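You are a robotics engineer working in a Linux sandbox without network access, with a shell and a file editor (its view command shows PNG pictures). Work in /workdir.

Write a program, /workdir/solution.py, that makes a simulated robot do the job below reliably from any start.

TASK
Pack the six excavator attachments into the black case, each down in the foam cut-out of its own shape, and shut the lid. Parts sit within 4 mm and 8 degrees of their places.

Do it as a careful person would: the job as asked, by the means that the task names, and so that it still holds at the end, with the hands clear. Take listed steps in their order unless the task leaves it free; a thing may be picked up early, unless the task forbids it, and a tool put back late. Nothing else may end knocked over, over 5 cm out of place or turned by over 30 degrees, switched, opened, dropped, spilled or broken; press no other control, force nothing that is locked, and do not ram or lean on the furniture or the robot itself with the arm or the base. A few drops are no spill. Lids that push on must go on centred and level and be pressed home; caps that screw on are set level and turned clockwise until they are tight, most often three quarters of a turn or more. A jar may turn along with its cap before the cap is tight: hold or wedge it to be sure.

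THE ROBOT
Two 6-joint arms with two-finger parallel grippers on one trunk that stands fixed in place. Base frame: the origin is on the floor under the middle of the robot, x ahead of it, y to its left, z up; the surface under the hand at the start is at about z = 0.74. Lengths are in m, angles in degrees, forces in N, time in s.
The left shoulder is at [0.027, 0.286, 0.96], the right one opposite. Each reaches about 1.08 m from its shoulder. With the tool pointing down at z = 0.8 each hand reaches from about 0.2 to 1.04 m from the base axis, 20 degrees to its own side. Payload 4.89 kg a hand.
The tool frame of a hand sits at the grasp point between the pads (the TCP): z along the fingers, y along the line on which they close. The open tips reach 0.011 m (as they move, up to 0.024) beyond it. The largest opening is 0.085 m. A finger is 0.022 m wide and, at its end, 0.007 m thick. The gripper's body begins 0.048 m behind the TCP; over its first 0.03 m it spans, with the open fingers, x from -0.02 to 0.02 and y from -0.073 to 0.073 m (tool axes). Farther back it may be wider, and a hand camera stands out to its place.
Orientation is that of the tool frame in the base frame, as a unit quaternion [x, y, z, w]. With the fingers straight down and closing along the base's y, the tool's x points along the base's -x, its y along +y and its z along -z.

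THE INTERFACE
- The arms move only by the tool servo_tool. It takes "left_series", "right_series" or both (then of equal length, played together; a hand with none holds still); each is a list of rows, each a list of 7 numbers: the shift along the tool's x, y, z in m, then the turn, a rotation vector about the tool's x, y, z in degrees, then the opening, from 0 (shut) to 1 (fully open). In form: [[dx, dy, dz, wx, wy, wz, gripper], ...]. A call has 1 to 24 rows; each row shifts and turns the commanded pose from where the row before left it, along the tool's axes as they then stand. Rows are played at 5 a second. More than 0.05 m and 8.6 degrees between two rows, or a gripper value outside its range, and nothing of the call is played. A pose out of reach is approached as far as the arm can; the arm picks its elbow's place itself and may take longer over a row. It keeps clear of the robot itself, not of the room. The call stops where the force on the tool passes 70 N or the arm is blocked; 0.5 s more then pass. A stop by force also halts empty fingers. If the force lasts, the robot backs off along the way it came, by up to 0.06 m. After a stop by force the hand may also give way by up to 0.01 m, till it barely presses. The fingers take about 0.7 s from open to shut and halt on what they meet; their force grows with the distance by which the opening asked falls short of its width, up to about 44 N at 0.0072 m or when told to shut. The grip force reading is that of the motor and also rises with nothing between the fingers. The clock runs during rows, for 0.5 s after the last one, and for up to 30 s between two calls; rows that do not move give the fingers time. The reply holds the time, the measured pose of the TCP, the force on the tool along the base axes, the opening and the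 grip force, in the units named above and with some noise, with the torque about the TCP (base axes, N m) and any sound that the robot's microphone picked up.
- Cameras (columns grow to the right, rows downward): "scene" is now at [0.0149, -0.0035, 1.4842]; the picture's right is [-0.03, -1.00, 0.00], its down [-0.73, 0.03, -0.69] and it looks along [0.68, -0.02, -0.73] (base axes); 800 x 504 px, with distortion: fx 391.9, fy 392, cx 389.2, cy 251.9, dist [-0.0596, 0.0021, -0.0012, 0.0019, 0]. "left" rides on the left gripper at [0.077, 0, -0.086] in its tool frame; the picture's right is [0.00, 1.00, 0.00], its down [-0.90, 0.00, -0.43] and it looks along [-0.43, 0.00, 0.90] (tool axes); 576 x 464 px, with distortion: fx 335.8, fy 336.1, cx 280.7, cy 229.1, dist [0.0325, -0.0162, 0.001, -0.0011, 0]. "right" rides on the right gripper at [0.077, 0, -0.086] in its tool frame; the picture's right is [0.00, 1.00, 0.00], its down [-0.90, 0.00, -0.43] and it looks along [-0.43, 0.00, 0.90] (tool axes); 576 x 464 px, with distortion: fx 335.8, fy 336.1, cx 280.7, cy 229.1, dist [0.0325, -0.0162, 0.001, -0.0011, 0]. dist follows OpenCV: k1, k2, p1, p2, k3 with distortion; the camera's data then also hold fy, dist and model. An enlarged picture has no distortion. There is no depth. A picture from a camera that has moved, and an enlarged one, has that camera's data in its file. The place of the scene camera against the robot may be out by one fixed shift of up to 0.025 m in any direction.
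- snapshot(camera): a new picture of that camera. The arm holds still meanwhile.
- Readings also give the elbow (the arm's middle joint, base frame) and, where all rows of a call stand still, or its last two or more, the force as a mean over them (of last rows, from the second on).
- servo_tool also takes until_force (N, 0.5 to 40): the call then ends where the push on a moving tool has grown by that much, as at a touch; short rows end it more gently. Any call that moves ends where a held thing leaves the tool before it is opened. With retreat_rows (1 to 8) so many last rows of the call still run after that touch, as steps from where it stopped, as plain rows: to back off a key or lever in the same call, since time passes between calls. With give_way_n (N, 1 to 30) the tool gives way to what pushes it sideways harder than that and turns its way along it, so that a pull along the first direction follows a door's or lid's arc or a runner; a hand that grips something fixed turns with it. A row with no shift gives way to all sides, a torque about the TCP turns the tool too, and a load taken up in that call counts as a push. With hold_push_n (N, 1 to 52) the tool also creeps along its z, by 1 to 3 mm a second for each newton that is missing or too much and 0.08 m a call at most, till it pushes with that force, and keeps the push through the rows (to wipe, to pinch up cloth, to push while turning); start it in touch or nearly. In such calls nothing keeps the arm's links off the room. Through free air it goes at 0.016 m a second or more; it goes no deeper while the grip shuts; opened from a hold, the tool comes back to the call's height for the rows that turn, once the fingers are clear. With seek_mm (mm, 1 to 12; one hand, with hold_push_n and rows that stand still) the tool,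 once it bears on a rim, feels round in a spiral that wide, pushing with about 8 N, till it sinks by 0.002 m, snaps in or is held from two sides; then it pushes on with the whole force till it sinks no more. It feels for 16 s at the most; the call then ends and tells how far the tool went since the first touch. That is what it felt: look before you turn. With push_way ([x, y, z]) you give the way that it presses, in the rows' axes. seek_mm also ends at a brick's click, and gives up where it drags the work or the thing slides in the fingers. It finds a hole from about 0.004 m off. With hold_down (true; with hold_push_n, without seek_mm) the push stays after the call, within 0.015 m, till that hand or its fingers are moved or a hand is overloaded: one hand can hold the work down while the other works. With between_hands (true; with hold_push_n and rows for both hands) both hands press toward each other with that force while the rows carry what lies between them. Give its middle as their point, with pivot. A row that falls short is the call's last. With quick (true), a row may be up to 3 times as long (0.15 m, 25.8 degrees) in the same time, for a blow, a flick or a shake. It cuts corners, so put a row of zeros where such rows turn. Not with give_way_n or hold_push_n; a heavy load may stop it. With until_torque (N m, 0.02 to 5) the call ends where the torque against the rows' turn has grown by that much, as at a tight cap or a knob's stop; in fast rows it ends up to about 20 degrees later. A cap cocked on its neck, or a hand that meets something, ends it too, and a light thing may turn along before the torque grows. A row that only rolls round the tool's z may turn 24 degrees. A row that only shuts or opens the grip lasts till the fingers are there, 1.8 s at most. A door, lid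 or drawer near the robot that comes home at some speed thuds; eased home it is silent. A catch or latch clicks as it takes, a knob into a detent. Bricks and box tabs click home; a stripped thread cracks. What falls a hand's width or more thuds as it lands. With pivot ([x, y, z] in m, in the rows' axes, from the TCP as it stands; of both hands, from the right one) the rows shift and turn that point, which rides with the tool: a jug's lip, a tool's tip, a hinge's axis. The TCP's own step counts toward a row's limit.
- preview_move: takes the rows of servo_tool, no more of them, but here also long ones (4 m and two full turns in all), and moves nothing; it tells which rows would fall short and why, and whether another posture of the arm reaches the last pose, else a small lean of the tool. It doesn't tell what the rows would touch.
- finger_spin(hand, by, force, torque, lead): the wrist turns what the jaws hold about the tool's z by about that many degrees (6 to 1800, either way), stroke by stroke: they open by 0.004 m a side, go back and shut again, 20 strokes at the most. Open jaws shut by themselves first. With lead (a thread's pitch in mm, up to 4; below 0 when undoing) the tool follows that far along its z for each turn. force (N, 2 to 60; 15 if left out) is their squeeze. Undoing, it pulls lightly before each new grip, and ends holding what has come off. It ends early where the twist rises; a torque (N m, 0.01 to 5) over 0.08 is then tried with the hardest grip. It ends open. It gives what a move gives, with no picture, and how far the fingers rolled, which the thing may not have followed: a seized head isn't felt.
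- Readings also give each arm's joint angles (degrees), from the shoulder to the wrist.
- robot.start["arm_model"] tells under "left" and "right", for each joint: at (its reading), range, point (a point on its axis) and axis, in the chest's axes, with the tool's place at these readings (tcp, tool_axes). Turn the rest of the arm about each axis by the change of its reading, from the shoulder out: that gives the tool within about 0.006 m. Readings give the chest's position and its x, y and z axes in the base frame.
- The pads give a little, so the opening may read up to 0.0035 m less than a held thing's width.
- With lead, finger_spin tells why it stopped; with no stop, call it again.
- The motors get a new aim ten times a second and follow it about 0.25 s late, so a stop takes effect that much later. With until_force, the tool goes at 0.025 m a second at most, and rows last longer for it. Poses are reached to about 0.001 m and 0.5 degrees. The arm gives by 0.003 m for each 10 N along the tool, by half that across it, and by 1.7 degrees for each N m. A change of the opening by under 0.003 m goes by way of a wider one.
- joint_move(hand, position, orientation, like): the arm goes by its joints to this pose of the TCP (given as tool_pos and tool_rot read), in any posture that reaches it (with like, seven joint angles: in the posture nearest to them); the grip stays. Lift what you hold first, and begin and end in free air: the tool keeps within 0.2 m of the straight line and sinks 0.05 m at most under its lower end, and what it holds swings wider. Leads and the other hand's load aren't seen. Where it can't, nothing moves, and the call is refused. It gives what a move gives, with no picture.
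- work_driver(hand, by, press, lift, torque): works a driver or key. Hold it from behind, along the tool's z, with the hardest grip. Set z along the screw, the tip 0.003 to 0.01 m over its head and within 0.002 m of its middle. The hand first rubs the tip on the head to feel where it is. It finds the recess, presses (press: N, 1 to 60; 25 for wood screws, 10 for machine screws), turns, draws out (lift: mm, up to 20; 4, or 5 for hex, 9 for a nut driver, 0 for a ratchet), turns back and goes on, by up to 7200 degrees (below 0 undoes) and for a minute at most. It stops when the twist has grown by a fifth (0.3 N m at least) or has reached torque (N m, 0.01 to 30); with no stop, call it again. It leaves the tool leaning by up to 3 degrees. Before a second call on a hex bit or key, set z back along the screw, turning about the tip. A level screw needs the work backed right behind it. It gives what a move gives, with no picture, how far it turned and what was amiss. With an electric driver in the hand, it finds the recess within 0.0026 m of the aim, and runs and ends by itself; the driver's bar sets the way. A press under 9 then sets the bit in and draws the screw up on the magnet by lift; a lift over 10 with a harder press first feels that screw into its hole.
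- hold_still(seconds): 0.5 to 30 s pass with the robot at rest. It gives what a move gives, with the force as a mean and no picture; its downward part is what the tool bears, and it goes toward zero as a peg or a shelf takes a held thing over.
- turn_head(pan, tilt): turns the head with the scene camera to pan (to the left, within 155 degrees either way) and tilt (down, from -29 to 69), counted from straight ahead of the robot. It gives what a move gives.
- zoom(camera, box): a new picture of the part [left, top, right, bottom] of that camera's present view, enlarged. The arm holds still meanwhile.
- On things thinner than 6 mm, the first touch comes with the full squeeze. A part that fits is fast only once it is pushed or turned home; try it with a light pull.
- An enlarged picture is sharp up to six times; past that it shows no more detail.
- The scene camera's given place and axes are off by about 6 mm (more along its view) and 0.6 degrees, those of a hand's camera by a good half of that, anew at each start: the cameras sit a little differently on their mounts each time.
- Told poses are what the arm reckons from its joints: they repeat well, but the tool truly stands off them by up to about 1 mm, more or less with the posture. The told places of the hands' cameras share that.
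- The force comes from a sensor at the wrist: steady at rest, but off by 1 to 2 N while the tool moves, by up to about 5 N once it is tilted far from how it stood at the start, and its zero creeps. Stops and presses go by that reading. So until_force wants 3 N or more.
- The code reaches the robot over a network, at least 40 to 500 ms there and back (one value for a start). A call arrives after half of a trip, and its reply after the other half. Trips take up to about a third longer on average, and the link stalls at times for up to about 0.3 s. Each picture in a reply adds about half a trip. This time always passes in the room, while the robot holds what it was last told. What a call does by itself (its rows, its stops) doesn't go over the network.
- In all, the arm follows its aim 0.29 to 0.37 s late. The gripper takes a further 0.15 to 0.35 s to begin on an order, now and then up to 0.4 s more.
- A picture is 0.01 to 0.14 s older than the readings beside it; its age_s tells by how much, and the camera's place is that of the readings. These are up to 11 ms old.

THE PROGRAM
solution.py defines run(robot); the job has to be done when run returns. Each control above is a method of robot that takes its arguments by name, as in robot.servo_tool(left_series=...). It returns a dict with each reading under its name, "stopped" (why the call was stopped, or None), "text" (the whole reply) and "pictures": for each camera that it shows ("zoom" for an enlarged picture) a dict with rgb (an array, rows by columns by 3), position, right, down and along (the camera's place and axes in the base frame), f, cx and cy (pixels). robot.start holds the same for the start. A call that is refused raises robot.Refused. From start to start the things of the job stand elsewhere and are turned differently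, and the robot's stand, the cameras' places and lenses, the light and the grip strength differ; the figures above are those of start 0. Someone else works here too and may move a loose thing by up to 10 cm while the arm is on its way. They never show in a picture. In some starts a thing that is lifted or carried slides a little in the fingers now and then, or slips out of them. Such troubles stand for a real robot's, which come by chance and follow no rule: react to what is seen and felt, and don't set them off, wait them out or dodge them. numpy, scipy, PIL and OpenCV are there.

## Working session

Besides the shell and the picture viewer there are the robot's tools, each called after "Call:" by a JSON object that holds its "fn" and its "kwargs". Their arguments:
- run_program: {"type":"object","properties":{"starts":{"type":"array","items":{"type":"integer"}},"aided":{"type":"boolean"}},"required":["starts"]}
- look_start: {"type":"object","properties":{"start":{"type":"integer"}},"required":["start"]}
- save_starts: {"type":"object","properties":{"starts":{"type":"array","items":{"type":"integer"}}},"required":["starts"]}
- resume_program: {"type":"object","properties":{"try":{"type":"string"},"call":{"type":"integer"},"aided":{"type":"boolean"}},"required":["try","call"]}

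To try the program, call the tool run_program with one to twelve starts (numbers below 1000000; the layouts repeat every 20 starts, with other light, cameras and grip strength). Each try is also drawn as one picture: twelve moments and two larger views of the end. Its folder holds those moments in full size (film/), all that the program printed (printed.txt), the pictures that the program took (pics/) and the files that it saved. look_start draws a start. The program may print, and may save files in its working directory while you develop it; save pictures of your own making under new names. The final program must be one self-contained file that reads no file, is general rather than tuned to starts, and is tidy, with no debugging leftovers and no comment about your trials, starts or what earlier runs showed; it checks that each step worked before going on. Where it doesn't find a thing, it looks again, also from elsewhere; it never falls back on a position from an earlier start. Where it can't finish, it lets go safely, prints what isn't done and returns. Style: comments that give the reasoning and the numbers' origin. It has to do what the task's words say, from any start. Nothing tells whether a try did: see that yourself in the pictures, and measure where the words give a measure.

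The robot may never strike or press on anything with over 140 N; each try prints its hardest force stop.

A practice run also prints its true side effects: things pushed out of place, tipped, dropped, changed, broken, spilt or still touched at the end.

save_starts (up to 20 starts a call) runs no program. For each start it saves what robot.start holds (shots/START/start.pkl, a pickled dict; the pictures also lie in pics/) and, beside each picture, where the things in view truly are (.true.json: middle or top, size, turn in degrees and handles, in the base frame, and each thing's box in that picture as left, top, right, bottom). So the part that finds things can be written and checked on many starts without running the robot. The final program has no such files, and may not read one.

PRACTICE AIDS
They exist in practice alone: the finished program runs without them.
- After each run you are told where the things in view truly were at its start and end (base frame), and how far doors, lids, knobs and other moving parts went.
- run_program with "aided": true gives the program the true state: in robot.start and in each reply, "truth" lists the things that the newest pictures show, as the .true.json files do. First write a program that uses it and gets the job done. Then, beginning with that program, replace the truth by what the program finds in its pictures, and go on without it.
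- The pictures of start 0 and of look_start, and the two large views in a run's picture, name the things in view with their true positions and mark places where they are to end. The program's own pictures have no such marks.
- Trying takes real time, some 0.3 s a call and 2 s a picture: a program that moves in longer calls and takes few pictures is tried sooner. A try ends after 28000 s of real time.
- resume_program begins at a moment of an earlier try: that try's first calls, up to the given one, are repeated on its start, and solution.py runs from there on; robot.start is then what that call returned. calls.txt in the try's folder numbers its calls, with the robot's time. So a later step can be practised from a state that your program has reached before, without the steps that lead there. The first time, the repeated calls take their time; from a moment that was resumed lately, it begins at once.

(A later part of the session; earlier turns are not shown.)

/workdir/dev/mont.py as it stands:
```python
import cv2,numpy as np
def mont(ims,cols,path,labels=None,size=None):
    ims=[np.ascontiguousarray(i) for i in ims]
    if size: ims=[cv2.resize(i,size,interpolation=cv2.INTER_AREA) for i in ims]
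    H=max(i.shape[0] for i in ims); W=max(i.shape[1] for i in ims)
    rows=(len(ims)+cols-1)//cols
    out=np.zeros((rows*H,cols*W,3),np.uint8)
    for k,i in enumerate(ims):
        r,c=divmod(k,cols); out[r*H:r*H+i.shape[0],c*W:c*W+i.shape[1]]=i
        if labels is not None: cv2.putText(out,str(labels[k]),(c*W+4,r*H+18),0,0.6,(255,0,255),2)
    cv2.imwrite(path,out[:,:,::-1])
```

Call:
{"fn": "run_program", "kwargs": {"starts": [20,21,22,23,24,25,26,27,28,29], "aided": true}}

```text
start 20: the program ran to its end; ended at 26 s after 31 calls; force stops 0; side effects: none; picture: runs/005_start20/film.png
truly, at the start (base frame, m): attachment case middle [0.805, -0.058, 0.756], turned 0.0 degrees; breaker attachment middle [0.778, 0.246, 0.756], turned 75.0 degrees; trench bucket middle [0.799, -0.251, 0.757], turned 126.0 degrees; ripper attachment middle [0.56, -0.097, 0.756], turned 175.0 degrees; plate compactor middle [0.654, -0.376, 0.763], turned 134.0 degrees; lifting magnet middle [0.679, 0.134, 0.762], turned 49.0 degrees; quick coupler middle [0.562, 0.28, 0.756], turned 0.0 degrees; attachment case lid middle [0.805, 0.098, 0.874], turned to 100.0 degrees (shut 0.0, open 100.0)
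truly, at the end (base frame, m): attachment case middle [0.805, -0.058, 0.756], turned 0.0 degrees; breaker attachment middle [0.778, 0.246, 0.756], turned 75.0 degrees; trench bucket middle [0.799, -0.251, 0.757], turned 126.0 degrees; ripper attachment middle [0.56, -0.097, 0.756], turned 175.0 degrees; plate compactor middle [0.654, -0.376, 0.763], turned 134.0 degrees; lifting magnet middle [0.679, 0.134, 0.762], turned 49.0 degrees; quick coupler middle [0.562, 0.28, 0.756], turned 0.0 degrees; cross screwdriver middle [0.76, 0.614, 0.841], turned -90.0 degrees; attachment case lid middle [0.805, 0.098, 0.874], turned to 100.0 degrees (shut 0.0, open 100.0); electric cross screwdriver middle [0.759, 0.698, 0.899], turned -90.0 degrees
truly, parts that move: attachment case lid turns from 0 (shut) to 100 (open) degrees: 100 at the start, 100 to 100 on the way, 100 at the end
move left [0.6292 0.1122 1.15  ] err [ 0.1 -0.5 -0.3] 0.11 t 1.5 q [16.5, 19.6, 0.0, 65.8, 85.4, 90.0, 16.5] F [-0.1, 0.1, -0.3] op 0.0851 0.0 []
move right [ 0.522  -0.3097  1.15  ] err [-0.1  0.   0.4] 0.23 t 2.7 q [-3.0, -5.0, 0.0, 93.7, 88.9, 90.0, -2.9] F [0.3, 0.2, -0.6] op 0.0851 0.1 []
move left [0.62 0.36 1.15] err [-0.6  0.8  0.3] 0.3 t 7.3 q [-7.7, 7.3, 0.0, 81.2, 88.7, 90.1, -97.8] F [0.0, -0.1, 0.1] op 0.0851 0.1 []
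move right [ 0.62 -0.36  1.15] err [0.6 0.  0.3] 0.11 t 11.9 q [-7.7, 7.6, 0.0, 80.8, 88.2, 89.9, -97.7] F [-0.3, 0.0, -0.3] op 0.0851 0.1 []
zero [0.6194, 0.3606, 1.1502] [0.707, 0.707, 0.002, 0.001]
zero [0.6195, 0.3606, 1.1502] [0.707, 0.707, 0.002, 0.001]
zero [0.6195, 0.3606, 1.1502] [0.707, 0.707, 0.002, 0.001]
step [0.6194, 0.3606, 1.1502] [0.707, 0.707, 0.002, 0.001]
step [0.6198, 0.3616, 1.1501] [0.71, 0.704, 0.002, 0.001]
step [0.6198, 0.3616, 1.1501] [0.71, 0.704, 0.002, 0.001]
step [0.6198, 0.3616, 1.1501] [0.71, 0.704, 0.002, 0.001]
t: 26.3
left_tool_pos: [0.6198, 0.3616, 1.1501]
left_tool_rot: [0.71, 0.704, 0.002, 0.001]
left_ft_force: [0.3, 0.0, -0.1]
left_moment: [0.03, 0.03, -0.01]
left_opening: 0.0851
left_grip_force: 0.0
left_joint angles: [-7.8, 7.3, 0.0, 81.2, 88.7, 90.1, -98.3]
left_elbow: [0.114, 0.4201, 1.3819]
right_tool_pos: [0.6205, -0.3599, 1.1503]
right_tool_rot: [-0.706, 0.708, 0.001, 0.0]
right_ft_force: [0.1, 0.4, -0.2]
right_moment: [-0.04, 0.02, -0.01]
right_opening: 0.0851
right_grip_force: 0.0
right_joint angles: [-7.7, 7.6, 0.0, 80.8, 88.2, 89.9, -97.6]
right_elbow: [0.1161, -0.4211, 1.3811]
left joints allow a turn about the tool's z of: [70.0, -270.0]
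chest position: [0.0002, -0.0001, 0.96]
chest axes: [[1.0, 0.0, 0.0], [0.0, 1.0, 0.0], [0.0, 0.0, 1.0]]
head pan, tilt: [-7.0, 47.8]

start 21: the program ran to its end; ended at 34 s after 32 calls; force stops 0; side effects: none; picture: runs/005_start21/film.png
truly, at the start (base frame, m): breaker attachment middle [0.843, 0.172, 0.756], turned -138.0 degrees; trench bucket middle [0.795, -0.383, 0.757], turned 121.0 degrees; ripper attachment middle [0.633, -0.405, 0.756], turned 12.0 degrees; plate compactor middle [0.916, -0.471, 0.763], turned -34.0 degrees; lifting magnet middle [0.615, 0.056, 0.762], turned -145.0 degrees; quick coupler middle [0.688, 0.159, 0.756], turned 82.0 degrees; attachment case lid middle [0.677, -0.064, 0.874], turned to 100.0 degrees (shut 0.0, open 100.0)
truly, at the end (base frame, m): attachment case middle [0.825, -0.111, 0.756], turned 72.0 degrees; breaker attachment middle [0.843, 0.172, 0.756], turned -138.0 degrees; trench bucket middle [0.795, -0.383, 0.757], turned 121.0 degrees; ripper attachment middle [0.633, -0.405, 0.756], turned 12.0 degrees; plate compactor middle [0.916, -0.471, 0.763], turned -34.0 degrees; lifting magnet middle [0.615, 0.056, 0.762], turned -145.0 degrees; quick coupler middle [0.688, 0.159, 0.756], turned 82.0 degrees; cross screwdriver middle [0.81, 0.514, 0.841], turned -90.0 degrees; electric cross screwdriver middle [0.809, 0.598, 0.899], turned -90.0 degrees; attachment case lid middle [0.677, -0.064, 0.874], turned to 100.0 degrees (shut 0.0, open 100.0); blue elbow middle [0.615, 0.514, 0.766], turned -90.0 degrees; relief valve middle [0.62, 0.556, 0.767], turned -90.0 degrees; way bar (green end pushed in: it drives in; red: o middle [0.804, 0.598, 0.848], slid to 0.005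 (shut -0.005, open 0.005); pressure gauge middle [0.62, 0.602, 0.766], turned -90.0 degrees
truly, parts that move: attachment case lid turns from 0 (shut) to 100 (open) degrees: 100 at the start, 100 to 100 on the way, 100 at the end; way bar (green end pushed in: it drives in; red: o slides from -5 (shut) to 5 (open) mm: 5 at the start, 5 to 5 on the way, 5 at the end
move left [0.5425 0.1426 1.15  ] err [-0.3  0.  -0.7] 0.16 t 1.5 q [16.0, 6.4, 0.0, 82.3, 88.8, 90.0, 16.1] F [0.2, -0.2, -0.4] op 0.0851 0.0 []
move right [ 0.3437 -0.6842  1.15  ] err [ 0.   0.3 -0.3] 0.2 t 3.3 q [-63.2, -17.6, 0.0, 103.8, 86.4, 90.0, -63.2] F [0.6, 0.1, 0.4] op 0.0851 0.1 []
move left [0.62 0.36 1.15] err [0.2 0.4 0.9] 0.14 t 8.2 q [-7.6, 7.6, 0.0, 80.7, 88.2, 90.2, -97.5] F [-0.3, -0.3, 0.3] op 0.0851 0.0 []
move right [ 0.62 -0.36  1.15] err [-0.4  0.4  0.6] 0.16 t 13.2 q [-7.6, 7.4, 0.0, 81.1, 88.5, 90.0, -97.6] F [-0.4, 0.1, 0.4] op 0.0851 0.1 []
zero [0.6202, 0.3602, 1.151] [0.706, 0.708, 0.001, -0.002]
zero [0.6202, 0.3602, 1.151] [0.706, 0.708, 0.001, -0.002]
zero [0.6202, 0.3602, 1.151] [0.706, 0.708, 0.001, -0.002]
step [0.6202, 0.3602, 1.151] [0.709, 0.705, 0.001, -0.002]
step [0.6202, 0.3602, 1.151] [0.709, 0.705, 0.001, -0.002]
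step [0.6204, 0.3611, 1.151] [0.709, 0.705, 0.001, -0.002]
step [0.6204, 0.3611, 1.151] [0.712, 0.702, 0.0, -0.002]
t: 34.1
left_tool_pos: [0.6204, 0.3611, 1.151]
left_tool_rot: [0.712, 0.702, 0.0, -0.002]
left_ft_force: [0.4, 0.0, 0.1]
left_moment: [-0.01, 0.06, 0.01]
left_opening: 0.0851
left_grip_force: 0.0
left_joint angles: [-7.7, 7.6, 0.0, 80.7, 88.2, 90.2, -98.5]
left_elbow: [0.1171, 0.421, 1.3811]
right_tool_pos: [0.6195, -0.3597, 1.1509]
right_tool_rot: [-0.706, 0.708, 0.0, 0.0]
right_ft_force: [0.3, -0.4, 0.1]
right_moment: [0.05, 0.06, 0.01]
right_opening: 0.0851
right_grip_force: 0.0
right_joint angles: [-7.6, 7.4, 0.0, 81.0, 88.4, 90.1, -97.5]
right_elbow: [0.115, -0.42, 1.381]
left joints allow a turn about the tool's z of: [70.0, -270.0]
chest position: [0.0001, 0.0001, 0.9601]
chest axes: [[1.0, 0.0, 0.0], [0.0, 1.0, 0.0], [0.0, 0.0, 1.0]]
head pan, tilt: [-12.8, 46.1]

start 22: the program ran to its end; ended at 31 s after 31 calls; force stops 0; side effects: none; picture: runs/005_start22/film.png
truly, at the start (base frame, m): attachment case middle [0.761, -0.056, 0.756], turned 171.0 degrees; breaker attachment middle [0.594, 0.173, 0.756], turned -63.0 degrees; trench bucket middle [0.766, -0.291, 0.757], turned -126.0 degrees; ripper attachment middle [0.552, -0.269, 0.756], turned -163.0 degrees; plate compactor middle [0.638, -0.402, 0.763], turned 35.0 degrees; lifting magnet middle [0.532, 0.331, 0.762], turned 0.0 degrees; quick coupler middle [0.716, 0.197, 0.756], turned 134.0 degrees; attachment case lid middle [0.737, -0.21, 0.874], turned to 100.0 degrees (shut 0.0, open 100.0); cross screwdriver middle [0.76, 0.564, 0.841], turned -90.0 degrees
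truly, at the end (base frame, m): attachment case middle [0.761, -0.056, 0.756], turned 171.0 degrees; breaker attachment middle [0.594, 0.173, 0.756], turned -63.0 degrees; trench bucket middle [0.766, -0.291, 0.757], turned -126.0 degrees; ripper attachment middle [0.552, -0.269, 0.756], turned -163.0 degrees; plate compactor middle [0.638, -0.402, 0.763], turned 35.0 degrees; lifting magnet middle [0.532, 0.331, 0.762], turned 0.0 degrees; quick coupler middle [0.716, 0.197, 0.756], turned 134.0 degrees; attachment case lid middle [0.737, -0.21, 0.874], turned to 100.0 degrees (shut 0.0, open 100.0); cross screwdriver middle [0.76, 0.564, 0.841], turned -90.0 degrees; electric cross screwdriver middle [0.759, 0.648, 0.899], turned -90.0 degrees; blue elbow middle [0.565, 0.564, 0.766], turned -90.0 degrees; way bar (green end pushed in: it drives in; red: o middle [0.754, 0.648, 0.848], slid to 0.005 (shut -0.005, open 0.005)
truly, parts that move: attachment case lid turns from 0 (shut) to 100 (open) degrees: 100 at the start, 100 to 100 on the way, 100 at the end; way bar (green end pushed in: it drives in; red: o slides from -5 (shut) to 5 (open) mm: 5 at the start, 5 to 5 on the way, 5 at the end
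move left [0.6593 0.2119 1.15  ] err [ 0.3  0.2 -0.2] 0.11 t 1.4 q [6.9, 17.7, 0.0, 68.4, 86.1, 90.0, 7.0] F [0.2, 0.5, -0.2] op 0.0853 0.0 []
move right [ 0.6817 -0.4225  1.15  ] err [ 0.  -0.5 -0.2] 0.0 t 2.8 q [-12.7, 15.8, 0.0, 70.9, 86.7, 90.0, -12.7] F [0.5, 0.8, -0.2] op 0.0853 0.0 []
move left [0.62 0.36 1.15] err [ 0.1 -0.2  0.3] 0.11 t 7.7 q [-7.7, 7.4, 0.0, 81.1, 88.5, 89.9, -97.6] F [0.3, -0.4, 0.1] op 0.0853 0.1 []
move right [ 0.62 -0.36  1.15] err [ 0.2  0.2 -0.5] 0.27 t 12.5 q [-7.7, 7.3, 0.0, 81.2, 88.8, 89.9, -97.6] F [0.4, 0.1, 0.3] op 0.0853 0.0 []
zero [0.62, 0.3597, 1.1503] [0.706, 0.708, 0.001, 0.001]
zero [0.62, 0.3597, 1.1503] [0.706, 0.708, 0.001, 0.001]
zero [0.62, 0.3597, 1.1503] [0.706, 0.708, 0.001, 0.001]
step [0.62, 0.3597, 1.1503] [0.706, 0.708, 0.001, 0.001]
step [0.62, 0.3609, 1.1502] [0.71, 0.705, 0.001, 0.001]
step [0.62, 0.3609, 1.1502] [0.71, 0.705, 0.001, 0.001]
step [0.6199, 0.3617, 1.1504] [0.713, 0.701, 0.001, 0.001]
t: 30.7
left_tool_pos: [0.6199, 0.3617, 1.1504]
left_tool_rot: [0.713, 0.701, 0.001, 0.001]
left_ft_force: [-0.2, -0.1, -0.3]
left_moment: [0.05, -0.03, -0.02]
left_opening: 0.0853
left_grip_force: 0.0
left_joint angles: [-7.9, 7.4, 0.0, 81.1, 88.5, 89.9, -98.8]
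left_elbow: [0.1149, 0.4208, 1.3809]
right_tool_pos: [0.6202, -0.3599, 1.1495]
right_tool_rot: [-0.706, 0.708, -0.001, 0.002]
right_ft_force: [0.6, 0.0, -0.5]
right_moment: [-0.01, 0.08, 0.0]
right_opening: 0.0853
right_grip_force: 0.1
right_joint angles: [-7.7, 7.3, 0.0, 81.2, 88.8, 89.9, -97.5]
right_elbow: [0.1151, -0.4199, 1.3819]
left joints allow a turn about the tool's z of: [70.0, -270.0]
chest position: [-0.0001, -0.0001, 0.9601]
chest axes: [[1.0, 0.0, 0.0], [0.0, 1.0, 0.0], [0.0, 0.0, 1.0]]
head pan, tilt: [-2.9, 48.0]

start 23: the program ran to its end; ended at 23 s after 28 calls; force stops 0; side effects: none; picture: runs/005_start23/film.png
truly, at the start (base frame, m): attachment case middle [0.655, 0.03, 0.756], turned -59.0 degrees; breaker attachment middle [0.583, 0.345, 0.756], turned 56.0 degrees; trench bucket middle [0.451, -0.335, 0.757], turned -92.0 degrees; ripper attachment middle [0.722, -0.249, 0.756], turned 75.0 degrees; plate compactor middle [0.55, -0.218, 0.763], turned 60.0 degrees; lifting magnet middle [0.475, 0.327, 0.762], turned -101.0 degrees; quick coupler middle [0.52, 0.488, 0.756], turned 54.0 degrees; attachment case lid middle [0.788, 0.109, 0.874], turned to 100.0 degrees (shut 0.0, open 100.0)
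truly, at the end (base frame, m): attachment case middle [0.655, 0.03, 0.756], turned -59.0 degrees; breaker attachment middle [0.583, 0.345, 0.756], turned 56.0 degrees; trench bucket middle [0.451, -0.335, 0.757], turned -92.0 degrees; ripper attachment middle [0.722, -0.249, 0.756], turned 75.0 degrees; plate compactor middle [0.55, -0.218, 0.763], turned 60.0 degrees; lifting magnet middle [0.475, 0.327, 0.762], turned -101.0 degrees; quick coupler middle [0.52, 0.488, 0.756], turned 54.0 degrees; attachment case lid middle [0.788, 0.109, 0.874], turned to 100.0 degrees (shut 0.0, open 100.0); cross screwdriver middle [0.66, 0.664, 0.841], turned -90.0 degrees
truly, parts that move: attachment case lid turns from 0 (shut) to 100 (open) degrees: 100 at the start, 100 to 100 on the way, 100 at the end
move left [0.5114 0.2304 1.15  ] err [ 0.3 -0.2 -0.3] 0.11 t 1.1 q [6.9, -2.9, 0.0, 91.8, 89.0, 90.0, 7.0] F [0.1, 0.1, -0.9] op 0.0853 0.1 []
move right [ 0.6116 -0.3012  1.15  ] err [-0.8  0.1  0.7] 0.11 t 2.5 q [-1.5, 7.4, 0.0, 81.0, 88.6, 90.1, -1.6] F [-0.3, 0.5, -1.1] op 0.0853 0.1 []
move left [0.62 0.36 1.15] err [-0.2  0.7 -0.2] 0.11 t 7.0 q [-7.8, 7.5, 0.0, 81.0, 88.3, 89.9, -97.8] F [-0.1, 0.0, -0.4] op 0.0853 0.1 []
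move right [ 0.62 -0.36  1.15] err [ 0.4 -1.   0.1] 0.27 t 11.6 q [-7.6, 7.6, 0.0, 80.8, 88.3, 90.3, -97.7] F [0.4, 0.4, -0.3] op 0.0853 0.0 []
zero [0.6196, 0.3606, 1.15] [0.706, 0.708, -0.001, 0.0]
zero [0.6196, 0.3606, 1.15] [0.706, 0.708, -0.001, 0.0]
zero [0.6196, 0.3606, 1.15] [0.706, 0.708, -0.001, 0.0]
step [0.6196, 0.3606, 1.15] [0.706, 0.708, -0.001, 0.0]
step [0.6196, 0.3606, 1.1499] [0.71, 0.705, -0.001, 0.0]
step [0.6198, 0.3615, 1.1498] [0.71, 0.705, -0.001, 0.0]
step [0.6198, 0.3615, 1.1498] [0.713, 0.702, -0.001, 0.0]
t: 23.0
left_tool_pos: [0.6198, 0.3615, 1.1498]
left_tool_rot: [0.713, 0.702, -0.001, 0.0]
left_ft_force: [0.4, 0.0, -0.8]
left_moment: [0.0, 0.06, 0.02]
left_opening: 0.0853
left_grip_force: 0.1
left_joint angles: [-7.8, 7.4, 0.0, 81.0, 88.3, 89.9, -98.8]
left_elbow: [0.116, 0.4209, 1.3809]
right_tool_pos: [0.6204, -0.361, 1.1501]
right_tool_rot: [-0.707, 0.707, -0.001, -0.002]
right_ft_force: [0.5, 0.5, -0.6]
right_moment: [-0.09, 0.08, 0.02]
right_opening: 0.0853
right_grip_force: 0.1
right_joint angles: [-7.6, 7.6, 0.0, 80.8, 88.3, 90.3, -97.6]
right_elbow: [0.117, -0.421, 1.381]
left joints allow a turn about the tool's z of: [70.0, -270.0]
chest position: [0.0, -0.0, 0.9601]
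chest axes: [[1.0, 0.0, 0.0], [0.0, 1.0, 0.0], [0.0, 0.0, 1.0]]
head pan, tilt: [0.5, 50.7]

start 24: the program ran to its end; ended at 32 s after 31 calls; force stops 0; side effects: none; picture: runs/005_start24/film.png
truly, at the start (base frame, m): attachment case middle [0.758, -0.147, 0.756], turned 12.0 degrees; breaker attachment middle [0.617, 0.181, 0.756], turned -95.0 degrees; trench bucket middle [0.727, -0.418, 0.757], turned -102.0 degrees; ripper attachment middle [0.529, -0.285, 0.756], turned -102.0 degrees; plate compactor middle [0.504, -0.472, 0.763], turned -121.0 degrees; lifting magnet middle [0.491, 0.186, 0.762], turned -37.0 degrees; quick coupler middle [0.71, 0.117, 0.756], turned 2.0 degrees; attachment case lid middle [0.725, 0.005, 0.874], turned to 100.0 degrees (shut 0.0, open 100.0); cross screwdriver middle [0.71, 0.514, 0.841], turned -90.0 degrees
truly, at the end (base frame, m): attachment case middle [0.758, -0.147, 0.756], turned 12.0 degrees; breaker attachment middle [0.617, 0.181, 0.756], turned -95.0 degrees; trench bucket middle [0.727, -0.418, 0.757], turned -102.0 degrees; ripper attachment middle [0.529, -0.285, 0.756], turned -102.0 degrees; plate compactor middle [0.504, -0.472, 0.763], turned -121.0 degrees; lifting magnet middle [0.491, 0.186, 0.762], turned -37.0 degrees; quick coupler middle [0.71, 0.117, 0.756], turned 2.0 degrees; cross screwdriver middle [0.71, 0.514, 0.841], turned -90.0 degrees; electric cross screwdriver middle [0.709, 0.598, 0.899], turned -90.0 degrees; way bar (green end pushed in: it drives in; red: o middle [0.704, 0.598, 0.848], slid to 0.005 (shut -0.005, open 0.005); blue elbow middle [0.515, 0.514, 0.766], turned -90.0 degrees; tool block middle [0.71, 0.555, 0.775], turned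 -90.0 degrees; electric cross screwdriver shaft middle [0.709, 0.598, 0.795], turned to 0.0 degrees (shut 0.0, open 360.0); relief valve middle [0.52, 0.556, 0.767], turned -90.0 degrees
truly, parts that move: attachment case lid turns from 0 (shut) to 100 (open) degrees: 100 at the start, 100 to 100 on the way, 100 at the end; way bar (green end pushed in: it drives in; red: o slides from -5 (shut) to 5 (open) mm: 5 at the start, 5 to 5 on the way, 5 at the end; electric cross screwdriver shaft turns from 0 (shut) to 360 (open) degrees: 0 at the start, 0 to 0 on the way, 0 at the end
move left [0.6158 0.1235 1.15  ] err [-0.4  0.   0.2] 0.11 t 1.4 q [15.8, 16.9, 0.0, 69.4, 86.4, 90.0, 15.8] F [0.6, -0.3, 0.3] op 0.0851 0.1 []
move right [ 0.6322 -0.4759  1.15  ] err [-0.2  0.1 -0.5] 0.11 t 2.9 q [-19.1, 9.1, 0.0, 79.1, 88.2, 90.0, -19.1] F [-0.5, 0.1, -0.6] op 0.0851 0.0 []
move left [0.62 0.36 1.15] err [ 0.1  0.3 -0.3] 0.3 t 7.8 q [-7.6, 7.4, 0.0, 81.2, 88.7, 90.0, -97.6] F [0.4, -1.0, -0.2] op 0.0851 0.0 []
move right [ 0.62 -0.36  1.15] err [0.4 0.5 0. ] 0.2 t 12.7 q [-7.6, 7.5, 0.0, 81.0, 88.6, 90.1, -97.3] F [-0.2, 0.2, -0.2] op 0.0851 0.1 []
zero [0.6201, 0.3601, 1.1497] [0.706, 0.708, 0.002, 0.001]
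zero [0.6201, 0.3601, 1.1497] [0.706, 0.708, 0.002, 0.001]
zero [0.6201, 0.3601, 1.1497] [0.706, 0.708, 0.002, 0.001]
step [0.6201, 0.3601, 1.1496] [0.71, 0.705, 0.002, 0.001]
step [0.6203, 0.3611, 1.1497] [0.71, 0.705, 0.002, 0.001]
step [0.6203, 0.3611, 1.1498] [0.71, 0.705, 0.002, 0.001]
step [0.6203, 0.3611, 1.1497] [0.713, 0.702, 0.002, 0.001]
t: 32.0
left_tool_pos: [0.6203, 0.3611, 1.1497]
left_tool_rot: [0.713, 0.702, 0.002, 0.001]
left_ft_force: [0.2, -0.2, 0.6]
left_moment: [0.03, 0.01, -0.04]
left_opening: 0.0851
left_grip_force: 0.1
left_joint angles: [-7.7, 7.4, 0.0, 81.2, 88.7, 90.1, -98.6]
left_elbow: [0.115, 0.4197, 1.3811]
right_tool_pos: [0.6204, -0.3596, 1.15]
right_tool_rot: [-0.705, 0.709, -0.001, 0.0]
right_ft_force: [-0.3, 0.3, -0.4]
right_moment: [-0.04, -0.06, -0.01]
right_opening: 0.0851
right_grip_force: 0.0
right_joint angles: [-7.6, 7.5, 0.0, 81.0, 88.6, 90.0, -97.3]
right_elbow: [0.116, -0.4201, 1.3811]
left joints allow a turn about the tool's z of: [70.0, -270.0]
chest position: [-0.0001, 0.0, 0.96]
chest axes: [[1.0, 0.0, 0.0], [0.0, 1.0, 0.0], [0.0, 0.0, 1.0]]
head pan, tilt: [-9.9, 48.4]

start 25: the program ran to its end; ended at 21 s after 30 calls; force stops 0; side effects: none; picture: runs/005_start25/film.png
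truly, at the start (base frame, m): attachment case middle [0.786, 0.117, 0.756], turned -80.0 degrees; breaker attachment middle [0.612, 0.33, 0.756], turned 2.0 degrees; trench bucket middle [0.57, -0.241, 0.757], turned 73.0 degrees; ripper attachment middle [0.733, -0.197, 0.756], turned 36.0 degrees; plate compactor middle [0.672, -0.332, 0.763], turned -129.0 degrees; lifting magnet middle [0.585, -0.033, 0.762], turned -25.0 degrees; quick coupler middle [0.711, 0.441, 0.756], turned -51.0 degrees; attachment case lid middle [0.939, 0.144, 0.874], turned to 100.0 degrees (shut 0.0, open 100.0)
truly, at the end (base frame, m): attachment case middle [0.786, 0.117, 0.756], turned -80.0 degrees; breaker attachment middle [0.612, 0.33, 0.756], turned 2.0 degrees; trench bucket middle [0.57, -0.241, 0.757], turned 73.0 degrees; ripper attachment middle [0.733, -0.197, 0.756], turned 36.0 degrees; plate compactor middle [0.672, -0.332, 0.763], turned -129.0 degrees; lifting magnet middle [0.585, -0.033, 0.762], turned -25.0 degrees; quick coupler middle [0.711, 0.441, 0.756], turned -51.0 degrees; cross screwdriver middle [0.76, 0.664, 0.841], turned -90.0 degrees
truly, parts that move: attachment case lid turns from 0 (shut) to 100 (open) degrees: 100 at the start, 100 to 100 on the way, 100 at the end
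move left [0.5515 0.2294 1.15  ] err [-0.5  0.2  0. ] 0.11 t 1.4 q [6.4, 2.2, 0.0, 86.7, 89.1, 89.9, 6.5] F [-0.2, 0.0, -0.8] op 0.0852 0.1 []
move right [ 0.5827 -0.2668  1.15  ] err [-0.3  0.  -0.1] 0.11 t 2.5 q [2.1, 4.8, 0.0, 84.0, 88.9, 90.0, 2.1] F [0.1, -0.4, -0.4] op 0.0852 0.1 []
move left [0.62 0.36 1.15] err [ 0.2 -0.4 -0.2] 0.2 t 6.8 q [-7.6, 7.6, 0.0, 80.9, 88.4, 89.9, -97.4] F [0.0, 0.2, -0.1] op 0.0852 0.1 []
move right [ 0.62 -0.36  1.15] err [ 0.3 -0.1  0. ] 0.3 t 11.0 q [-7.8, 7.5, 0.0, 80.9, 88.3, 89.8, -97.7] F [-0.1, 0.2, 0.2] op 0.0852 0.0 []
zero [0.6204, 0.3594, 1.1498] [0.705, 0.709, -0.001, 0.0]
zero [0.6204, 0.3594, 1.1498] [0.705, 0.709, -0.001, 0.0]
zero [0.6204, 0.3594, 1.1498] [0.705, 0.709, -0.001, 0.0]
step [0.6204, 0.3594, 1.1498] [0.708, 0.706, -0.001, 0.0]
step [0.6206, 0.3606, 1.1497] [0.708, 0.706, -0.001, 0.0]
step [0.6206, 0.3606, 1.1497] [0.712, 0.703, -0.001, 0.0]
step [0.6206, 0.3616, 1.1497] [0.712, 0.703, -0.001, 0.0]
t: 20.6
left_tool_pos: [0.6206, 0.3616, 1.1497]
left_tool_rot: [0.712, 0.703, -0.001, 0.0]
left_ft_force: [0.3, -0.4, -0.1]
left_moment: [0.06, 0.03, 0.02]
left_opening: 0.0852
left_grip_force: 0.2
left_joint angles: [-7.8, 7.6, 0.0, 80.9, 88.4, 90.0, -98.5]
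left_elbow: [0.116, 0.4211, 1.381]
right_tool_pos: [0.6202, -0.3599, 1.15]
right_tool_rot: [-0.706, 0.708, 0.002, 0.001]
right_ft_force: [-0.6, 0.2, 0.1]
right_moment: [-0.02, -0.07, 0.0]
right_opening: 0.0852
right_grip_force: 0.0
right_joint angles: [-7.7, 7.5, 0.0, 80.9, 88.3, 89.8, -97.6]
right_elbow: [0.116, -0.421, 1.3811]
left joints allow a turn about the tool's z of: [70.0, -270.0]
chest position: [-0.0001, 0.0, 0.96]
chest axes: [[1.0, 0.0, 0.0], [0.0, 1.0, 0.0], [0.0, 0.0, 1.0]]
head pan, tilt: [1.0, 46.9]

start 26: the program ran to its end; ended at 28 s after 29 calls; force stops 0; side effects: none; picture: runs/005_start26/film.png
truly, at the start (base frame, m): attachment case middle [0.699, -0.108, 0.756], turned -90.0 degrees; breaker attachment middle [0.71, 0.116, 0.756], turned 167.0 degrees; trench bucket middle [0.886, -0.372, 0.757], turned 97.0 degrees; ripper attachment middle [0.639, -0.36, 0.756], turned 109.0 degrees; plate compactor middle [0.689, -0.484, 0.763], turned 136.0 degrees; lifting magnet middle [0.705, 0.21, 0.762], turned 28.0 degrees; quick coupler middle [0.669, 0.346, 0.756], turned 24.0 degrees; attachment case lid middle [0.854, -0.11, 0.874], turned to 100.0 degrees (shut 0.0, open 100.0)
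truly, at the end (base frame, m): attachment case middle [0.699, -0.108, 0.756], turned -90.0 degrees; breaker attachment middle [0.71, 0.116, 0.756], turned 167.0 degrees; trench bucket middle [0.886, -0.372, 0.757], turned 97.0 degrees; ripper attachment middle [0.639, -0.36, 0.756], turned 109.0 degrees; plate compactor middle [0.689, -0.484, 0.763], turned 136.0 degrees; lifting magnet middle [0.705, 0.21, 0.762], turned 28.0 degrees; quick coupler middle [0.669, 0.346, 0.756], turned 24.0 degrees; cross screwdriver middle [0.81, 0.514, 0.841], turned -90.0 degrees; electric cross screwdriver middle [0.809, 0.598, 0.899], turned -90.0 degrees; blue elbow middle [0.615, 0.514, 0.766], turned -90.0 degrees; relief valve middle [0.62, 0.556, 0.767], turned -90.0 degrees; way bar (green end pushed in: it drives in; red: o middle [0.804, 0.598, 0.848], slid to 0.005 (shut -0.005, open 0.005); attachment case lid middle [0.854, -0.11, 0.874], turned to 100.0 degrees (shut 0.0, open 100.0); pressure gauge middle [0.62, 0.602, 0.766], turned -90.0 degrees
truly, parts that move: attachment case lid turns from 0 (shut) to 100 (open) degrees: 100 at the start, 100 to 100 on the way, 100 at the end; way bar (green end pushed in: it drives in; red: o slides from -5 (shut) to 5 (open) mm: 5 at the start, 5 to 5 on the way, 5 at the end
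move left [0.5824 0.1619 1.15  ] err [-0.3 -0.5  0. ] 0.0 t 1.4 q [13.0, 10.2, 0.0, 77.8, 88.1, 90.0, 13.1] F [0.1, 0.1, -0.6] op 0.0853 0.0 []
move right [ 0.5576 -0.4011  1.15  ] err [-0.3 -0.2 -0.6] 0.11 t 2.8 q [-13.4, -1.8, 0.0, 90.8, 89.2, 90.1, -13.5] F [0.2, 0.5, -0.8] op 0.0853 0.1 []
move left [0.62 0.36 1.15] err [ 0.8  0.4 -0.5] 0.41 t 7.5 q [-7.6, 7.7, 0.0, 80.7, 88.2, 90.1, -97.9] F [0.2, -0.4, -0.5] op 0.0853 0.0 []
move right [ 0.62 -0.36  1.15] err [-0.5  0.1 -0.3] 0.11 t 12.2 q [-7.6, 7.5, 0.0, 81.0, 88.4, 90.1, -97.6] F [-0.1, 0.2, -0.6] op 0.0853 0.1 []
zero [0.6208, 0.3602, 1.1495] [0.708, 0.706, -0.001, -0.002]
zero [0.6208, 0.3602, 1.1495] [0.708, 0.706, -0.001, -0.002]
zero [0.6208, 0.3602, 1.1495] [0.708, 0.706, -0.001, -0.002]
step [0.6208, 0.3602, 1.1495] [0.708, 0.706, -0.001, -0.002]
step [0.6208, 0.3602, 1.1495] [0.708, 0.706, -0.001, -0.002]
step [0.621, 0.3615, 1.1498] [0.711, 0.703, -0.001, -0.002]
step [0.621, 0.3615, 1.1498] [0.711, 0.703, -0.001, -0.002]
t: 27.6
left_tool_pos: [0.621, 0.3615, 1.1498]
left_tool_rot: [0.711, 0.703, -0.001, -0.002]
left_ft_force: [0.1, -0.9, -0.5]
left_moment: [0.14, 0.0, 0.01]
left_opening: 0.0853
left_grip_force: 0.0
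left_joint angles: [-7.7, 7.7, 0.0, 80.7, 88.3, 90.2, -98.4]
left_elbow: [0.1171, 0.421, 1.381]
right_tool_pos: [0.6194, -0.36, 1.1497]
right_tool_rot: [-0.707, 0.708, 0.0, -0.001]
right_ft_force: [0.2, 0.2, -0.6]
right_moment: [-0.04, 0.02, -0.01]
right_opening: 0.0853
right_grip_force: 0.0
right_joint angles: [-7.6, 7.4, 0.0, 81.0, 88.4, 90.1, -97.5]
right_elbow: [0.116, -0.4199, 1.3809]
left joints allow a turn about the tool's z of: [70.0, -270.0]
chest position: [-0.0001, -0.0001, 0.96]
chest axes: [[1.0, 0.0, 0.0], [0.0, 1.0, 0.0], [0.0, 0.0, 1.0]]
head pan, tilt: [-3.5, 45.9]

start 27: the program ran to its end; ended at 30 s after 30 calls; force stops 0; side effects: none; picture: runs/005_start27/film.png
truly, at the start (base frame, m): attachment case middle [0.729, -0.063, 0.756], turned -175.0 degrees; breaker attachment middle [0.743, 0.222, 0.756], turned -107.0 degrees; trench bucket middle [0.732, -0.279, 0.757], turned 174.0 degrees; ripper attachment middle [0.556, -0.262, 0.756], turned -92.0 degrees; plate compactor middle [0.615, -0.431, 0.763], turned 70.0 degrees; lifting magnet middle [0.571, 0.172, 0.762], turned 94.0 degrees; quick coupler middle [0.559, 0.347, 0.756], turned -162.0 degrees; attachment case lid middle [0.741, -0.218, 0.874], turned to 100.0 degrees (shut 0.0, open 100.0)
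truly, at the end (base frame, m): attachment case middle [0.729, -0.063, 0.756], turned -175.0 degrees; breaker attachment middle [0.743, 0.222, 0.756], turned -107.0 degrees; trench bucket middle [0.732, -0.279, 0.757], turned 174.0 degrees; ripper attachment middle [0.556, -0.262, 0.756], turned -92.0 degrees; plate compactor middle [0.615, -0.431, 0.763], turned 70.0 degrees; lifting magnet middle [0.571, 0.172, 0.762], turned 94.0 degrees; quick coupler middle [0.559, 0.347, 0.756], turned -162.0 degrees; attachment case lid middle [0.741, -0.218, 0.874], turned to 100.0 degrees (shut 0.0, open 100.0); cross screwdriver middle [0.76, 0.564, 0.841], turned -90.0 degrees; electric cross screwdriver middle [0.759, 0.648, 0.899], turned -90.0 degrees; blue elbow middle [0.565, 0.564, 0.766], turned -90.0 degrees; way bar (green end pushed in: it drives in; red: o middle [0.754, 0.648, 0.848], slid to 0.005 (shut -0.005, open 0.005)
truly, parts that move: attachment case lid turns from 0 (shut) to 100 (open) degrees: 100 at the start, 100 to 100 on the way, 100 at the end; way bar (green end pushed in: it drives in; red: o slides from -5 (shut) to 5 (open) mm: 5 at the start, 5 to 5 on the way, 5 at the end
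move left [0.5362 0.1636 1.15  ] err [ 0.1  0.  -0.2] 0.11 t 1.2 q [14.0, 4.3, 0.0, 84.6, 88.9, 90.0, 14.0] F [0.0, 0.4, 0.4] op 0.0852 0.0 []
move right [ 0.6733 -0.4093  1.15  ] err [ 0.   0.  -0.1] 0.0 t 2.6 q [-11.6, 14.6, 0.0, 72.4, 87.0, 90.0, -11.6] F [0.3, -0.1, -0.1] op 0.0852 0.1 []
move left [0.62 0.36 1.15] err [0.6 0.2 0. ] 0.3 t 7.5 q [-7.8, 7.5, 0.0, 80.9, 88.3, 89.8, -97.9] F [-0.3, -0.2, 0.0] op 0.0852 0.0 []
move right [ 0.62 -0.36  1.15] err [ 0.1  0.  -0.1] 0.27 t 12.3 q [-7.7, 7.4, 0.0, 81.1, 88.7, 89.9, -97.6] F [0.4, -0.3, -0.1] op 0.0852 0.0 []
zero [0.6205, 0.36, 1.15] [0.707, 0.707, -0.001, 0.001]
zero [0.6205, 0.36, 1.15] [0.707, 0.707, -0.001, 0.001]
zero [0.6205, 0.36, 1.15] [0.707, 0.707, -0.001, 0.001]
step [0.6205, 0.36, 1.15] [0.707, 0.707, -0.001, 0.001]
step [0.6204, 0.3608, 1.1501] [0.71, 0.704, -0.001, 0.001]
step [0.6204, 0.3608, 1.1501] [0.71, 0.704, -0.001, 0.001]
step [0.6204, 0.3608, 1.1501] [0.71, 0.704, -0.001, 0.001]
t: 29.8
left_tool_pos: [0.6204, 0.3608, 1.1501]
left_tool_rot: [0.71, 0.704, -0.001, 0.001]
left_ft_force: [0.5, -0.1, -0.4]
left_moment: [0.02, 0.09, 0.01]
left_opening: 0.0852
left_grip_force: 0.0
left_joint angles: [-7.8, 7.5, 0.0, 80.9, 88.3, 89.8, -98.4]
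left_elbow: [0.116, 0.4208, 1.3811]
right_tool_pos: [0.6202, -0.36, 1.1499]
right_tool_rot: [-0.706, 0.708, 0.0, 0.001]
right_ft_force: [0.2, -0.6, 0.2]
right_moment: [0.07, 0.03, -0.01]
right_opening: 0.0852
right_grip_force: 0.1
right_joint angles: [-7.7, 7.4, 0.0, 81.1, 88.6, 89.9, -97.5]
right_elbow: [0.1151, -0.42, 1.381]
left joints allow a turn about the tool's z of: [70.0, -270.0]
chest position: [0.0001, -0.0001, 0.9599]
chest axes: [[1.0, 0.0, 0.0], [0.0, 1.0, 0.0], [0.0, 0.0, 1.0]]
head pan, tilt: [-2.4, 47.1]

start 28: the program ran to its end; ended at 23 s after 30 calls; force stops 0; side effects: none; picture: runs/005_start28/film.png
truly, at the start (base frame, m): attachment case middle [0.72, 0.071, 0.756], turned 169.0 degrees; breaker attachment middle [0.754, 0.314, 0.756], turned -42.0 degrees; trench bucket middle [0.72, -0.167, 0.757], turned 146.0 degrees; ripper attachment middle [0.678, -0.292, 0.756], turned -163.0 degrees; plate compactor middle [0.554, -0.291, 0.763], turned 23.0 degrees; lifting magnet middle [0.608, 0.33, 0.762], turned 123.0 degrees; quick coupler middle [0.55, 0.466, 0.756], turned 178.0 degrees; attachment case lid middle [0.692, -0.082, 0.874], turned to 100.0 degrees (shut 0.0, open 100.0); cross screwdriver middle [0.76, 0.664, 0.841], turned -90.0 degrees; blue elbow middle [0.565, 0.664, 0.766], turned -90.0 degrees
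truly, at the end (base frame, m): attachment case middle [0.72, 0.071, 0.756], turned 169.0 degrees; breaker attachment middle [0.754, 0.314, 0.756], turned -42.0 degrees; trench bucket middle [0.72, -0.167, 0.757], turned 146.0 degrees; ripper attachment middle [0.678, -0.292, 0.756], turned -163.0 degrees; plate compactor middle [0.554, -0.291, 0.763], turned 23.0 degrees; lifting magnet middle [0.608, 0.33, 0.762], turned 123.0 degrees; quick coupler middle [0.55, 0.466, 0.756], turned 178.0 degrees; attachment case lid middle [0.692, -0.082, 0.874], turned to 100.0 degrees (shut 0.0, open 100.0); cross screwdriver middle [0.76, 0.664, 0.841], turned -90.0 degrees
truly, parts that move: attachment case lid turns from 0 (shut) to 100 (open) degrees: 100 at the start, 100 to 100 on the way, 100 at the end
move left [0.5994 0.3145 1.15  ] err [-0.5 -0.6  0.3] 0.11 t 1.3 q [-3.0, 5.4, 0.0, 83.3, 88.9, 90.0, -2.9] F [0.5, -0.4, -0.9] op 0.0853 0.1 []
move right [ 0.5314 -0.178   1.15  ] err [-0.1 -0.1  0.1] 0.0 t 2.8 q [12.5, 2.7, 0.0, 86.2, 89.0, 90.0, 12.6] F [0.5, 0.0, -0.8] op 0.0853 0.1 []
move left [0.62 0.36 1.15] err [-0.4  0.6 -0.1] 0.4 t 7.2 q [-7.8, 7.6, 0.0, 80.8, 88.1, 89.9, -97.7] F [0.0, -0.5, -0.8] op 0.0853 0.0 []
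move right [ 0.62 -0.36  1.15] err [-0.3  0.2  0.2] 0.23 t 11.6 q [-7.6, 7.5, 0.0, 80.8, 88.2, 90.0, -97.5] F [-0.2, 0.9, -0.3] op 0.0853 0.0 []
zero [0.6198, 0.3605, 1.1498] [0.706, 0.708, -0.003, -0.001]
zero [0.6198, 0.3605, 1.1498] [0.706, 0.708, -0.003, -0.001]
zero [0.6198, 0.3605, 1.1498] [0.706, 0.708, -0.003, -0.001]
step [0.6197, 0.3605, 1.1498] [0.709, 0.705, 0.001, 0.002]
step [0.6197, 0.3615, 1.15] [0.709, 0.705, 0.001, 0.002]
step [0.6197, 0.3615, 1.1499] [0.709, 0.705, 0.001, 0.002]
step [0.6198, 0.3615, 1.1499] [0.712, 0.702, 0.001, 0.002]
t: 22.7
left_tool_pos: [0.6198, 0.3615, 1.1499]
left_tool_rot: [0.712, 0.702, 0.001, 0.002]
left_ft_force: [-0.2, -1.0, -0.8]
left_moment: [0.14, -0.02, 0.01]
left_opening: 0.0853
left_grip_force: 0.0
left_joint angles: [-7.9, 7.3, 0.0, 81.3, 88.7, 89.8, -98.7]
left_elbow: [0.114, 0.4201, 1.3818]
right_tool_pos: [0.6198, -0.36, 1.1501]
right_tool_rot: [-0.706, 0.708, 0.001, -0.001]
right_ft_force: [0.1, 0.0, -0.4]
right_moment: [0.0, 0.04, -0.01]
right_opening: 0.0853
right_grip_force: 0.1
right_joint angles: [-7.6, 7.5, 0.0, 80.9, 88.2, 90.1, -97.4]
right_elbow: [0.1159, -0.4201, 1.3809]
left joints allow a turn about the tool's z of: [70.0, -270.0]
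chest position: [-0.0001, 0.0001, 0.9601]
chest axes: [[1.0, 0.0, 0.0], [0.0, 1.0, 0.0], [0.0, 0.0, 1.0]]
head pan, tilt: [4.0, 46.9]

start 29: the program ran to its end; ended at 27 s after 30 calls; force stops 0; side effects: none; picture: runs/005_start29/film.png
truly, at the start (base frame, m): attachment case middle [0.699, 0.153, 0.756], turned -64.0 degrees; breaker attachment middle [0.79, 0.469, 0.756], turned -67.0 degrees; trench bucket middle [0.686, -0.097, 0.757], turned -84.0 degrees; ripper attachment middle [0.59, -0.112, 0.756], turned -100.0 degrees; plate compactor middle [0.651, -0.256, 0.763], turned -77.0 degrees; lifting magnet middle [0.63, 0.403, 0.762], turned 79.0 degrees; quick coupler middle [0.645, 0.506, 0.756], turned 69.0 degrees; attachment case lid middle [0.838, 0.222, 0.874], turned to 100.0 degrees (shut 0.0, open 100.0); cross screwdriver middle [0.76, 0.714, 0.841], turned -90.0 degrees; blue elbow middle [0.565, 0.714, 0.766], turned -90.0 degrees; electric cross screwdriver middle [0.759, 0.798, 0.899], turned -90.0 degrees
truly, at the end (base frame, m): attachment case middle [0.699, 0.153, 0.756], turned -64.0 degrees; breaker attachment middle [0.79, 0.469, 0.756], turned -67.0 degrees; trench bucket middle [0.686, -0.097, 0.757], turned -84.0 degrees; ripper attachment middle [0.59, -0.112, 0.756], turned -100.0 degrees; plate compactor middle [0.651, -0.256, 0.763], turned -77.0 degrees; lifting magnet middle [0.63, 0.403, 0.762], turned 79.0 degrees; quick coupler middle [0.645, 0.506, 0.756], turned 69.0 degrees; attachment case lid middle [0.838, 0.222, 0.874], turned to 100.0 degrees (shut 0.0, open 100.0)
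truly, parts that move: attachment case lid turns from 0 (shut) to 100 (open) degrees: 100 at the start, 100 to 100 on the way, 100 at the end
move left [0.659  0.3749 1.15  ] err [-0.4 -0.1 -0.3] 0.11 t 1.6 q [-8.6, 12.7, 0.0, 74.8, 87.6, 90.0, -8.6] F [-0.2, 0.1, -0.4] op 0.0852 0.1 []
move right [ 0.616  -0.2158  1.15  ] err [-0.7 -0.1  0. ] 0.11 t 3.2 q [7.1, 11.4, 0.0, 76.4, 87.9, 90.0, 7.1] F [-0.3, -0.1, 0.2] op 0.0852 0.1 []
move left [0.62 0.36 1.15] err [ 0.3  0.7 -0.3] 0.27 t 7.8 q [-7.8, 7.4, 0.0, 81.0, 88.5, 89.8, -97.7] F [0.3, 0.4, 0.2] op 0.0852 0.0 []
move right [ 0.62 -0.36  1.15] err [ 0.2 -0.6 -0.1] 0.14 t 12.5 q [-7.7, 7.4, 0.0, 81.0, 88.5, 89.9, -97.8] F [-1.1, 0.7, 0.2] op 0.0852 0.2 []
zero [0.6204, 0.3607, 1.1497] [0.706, 0.708, -0.001, 0.002]
zero [0.6204, 0.3606, 1.1497] [0.706, 0.708, -0.001, 0.002]
zero [0.6204, 0.3607, 1.1496] [0.706, 0.708, -0.001, 0.002]
step [0.6204, 0.3607, 1.1496] [0.709, 0.705, -0.001, 0.002]
step [0.6204, 0.3607, 1.1496] [0.709, 0.705, -0.001, 0.002]
step [0.6203, 0.3616, 1.1499] [0.709, 0.705, -0.001, 0.002]
step [0.6204, 0.3616, 1.1499] [0.712, 0.702, -0.001, 0.002]
t: 27.3
left_tool_pos: [0.6204, 0.3616, 1.1499]
left_tool_rot: [0.712, 0.702, -0.001, 0.002]
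left_ft_force: [0.6, -0.2, -0.5]
left_moment: [0.02, 0.04, 0.0]
left_opening: 0.0852
left_grip_force: 0.0
left_joint angles: [-7.9, 7.4, 0.0, 81.1, 88.5, 89.8, -98.7]
left_elbow: [0.1149, 0.4211, 1.381]
right_tool_pos: [0.6202, -0.3603, 1.1499]
right_tool_rot: [0.708, -0.707, 0.001, -0.001]
right_ft_force: [-0.4, 0.3, 0.0]
right_moment: [-0.04, -0.05, -0.01]
right_opening: 0.0852
right_grip_force: 0.0
right_joint angles: [-7.7, 7.4, 0.0, 81.0, 88.5, 89.9, -97.7]
right_elbow: [0.1149, -0.42, 1.381]
left joints allow a turn about the tool's z of: [70.0, -270.0]
chest position: [-0.0002, -0.0001, 0.96]
chest axes: [[1.0, 0.0, 0.0], [0.0, 1.0, 0.0], [0.0, 0.0, 1.0]]
head pan, tilt: [7.3, 47.4]
```

```bash
cd /workdir && cat > dev/m1.py <<'E'
import sys,pickle; sys.path.insert(0,'dev')
from mont import *
ims=[];lab=[]
for i in (20,21,25,27):
    L=pickle.load(open(f'runs/005_start{i}/log.pkl','rb'))
    for l in L[:3]: ims.append(l['pic']['rgb']); lab.append(f"{i} {l['src']} {l['pic']['rgb'].shape}")
mont(ims,3,'tmp/a.png',lab,size=(600,420))
L=pickle.load(open(f'runs/005_start22/log.pkl','rb'))
mont([l['pic']['rgb'] for l in L[3:]],5,'tmp/b.png',[l['src'] for l in L[3:]],size=(360,260))
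print({k:v for k,v in L[4]['pic'].items() if k!='rgb'},L[4]['box']);print({k:v for k,v in L[1]['pic'].items() if k!='rgb'},L[1]['box'])
E
python3 dev/m1.py
```

```text
{'position': array([0.6201, 0.4363, 1.2366]), 'right': array([1.    , 0.002 , 0.0029]), 'down': array([ 5.000e-04, -9.022e-01,  4.312e-01]), 'along': array([ 0.0035, -0.4312, -0.9022]), 'f': 1272.6, 'cx': 380.8, 'cy': 174.2, 'age_s': 0.111} [np.float64(180.9116362850533), np.float64(183.5028976512295), np.float64(332.49325445349257), np.float64(305.74613810964826)]
{'position': array([0.6201, 0.4363, 1.2366]), 'right': array([1.    , 0.0021, 0.0029]), 'down': array([ 5.000e-04, -9.022e-01,  4.312e-01]), 'along': array([ 0.0035, -0.4312, -0.9022]), 'f': 337.7, 'cx': 280.1, 'cy': 227.9, 'age_s': 0.12} [0, 0, 576, 464]
```

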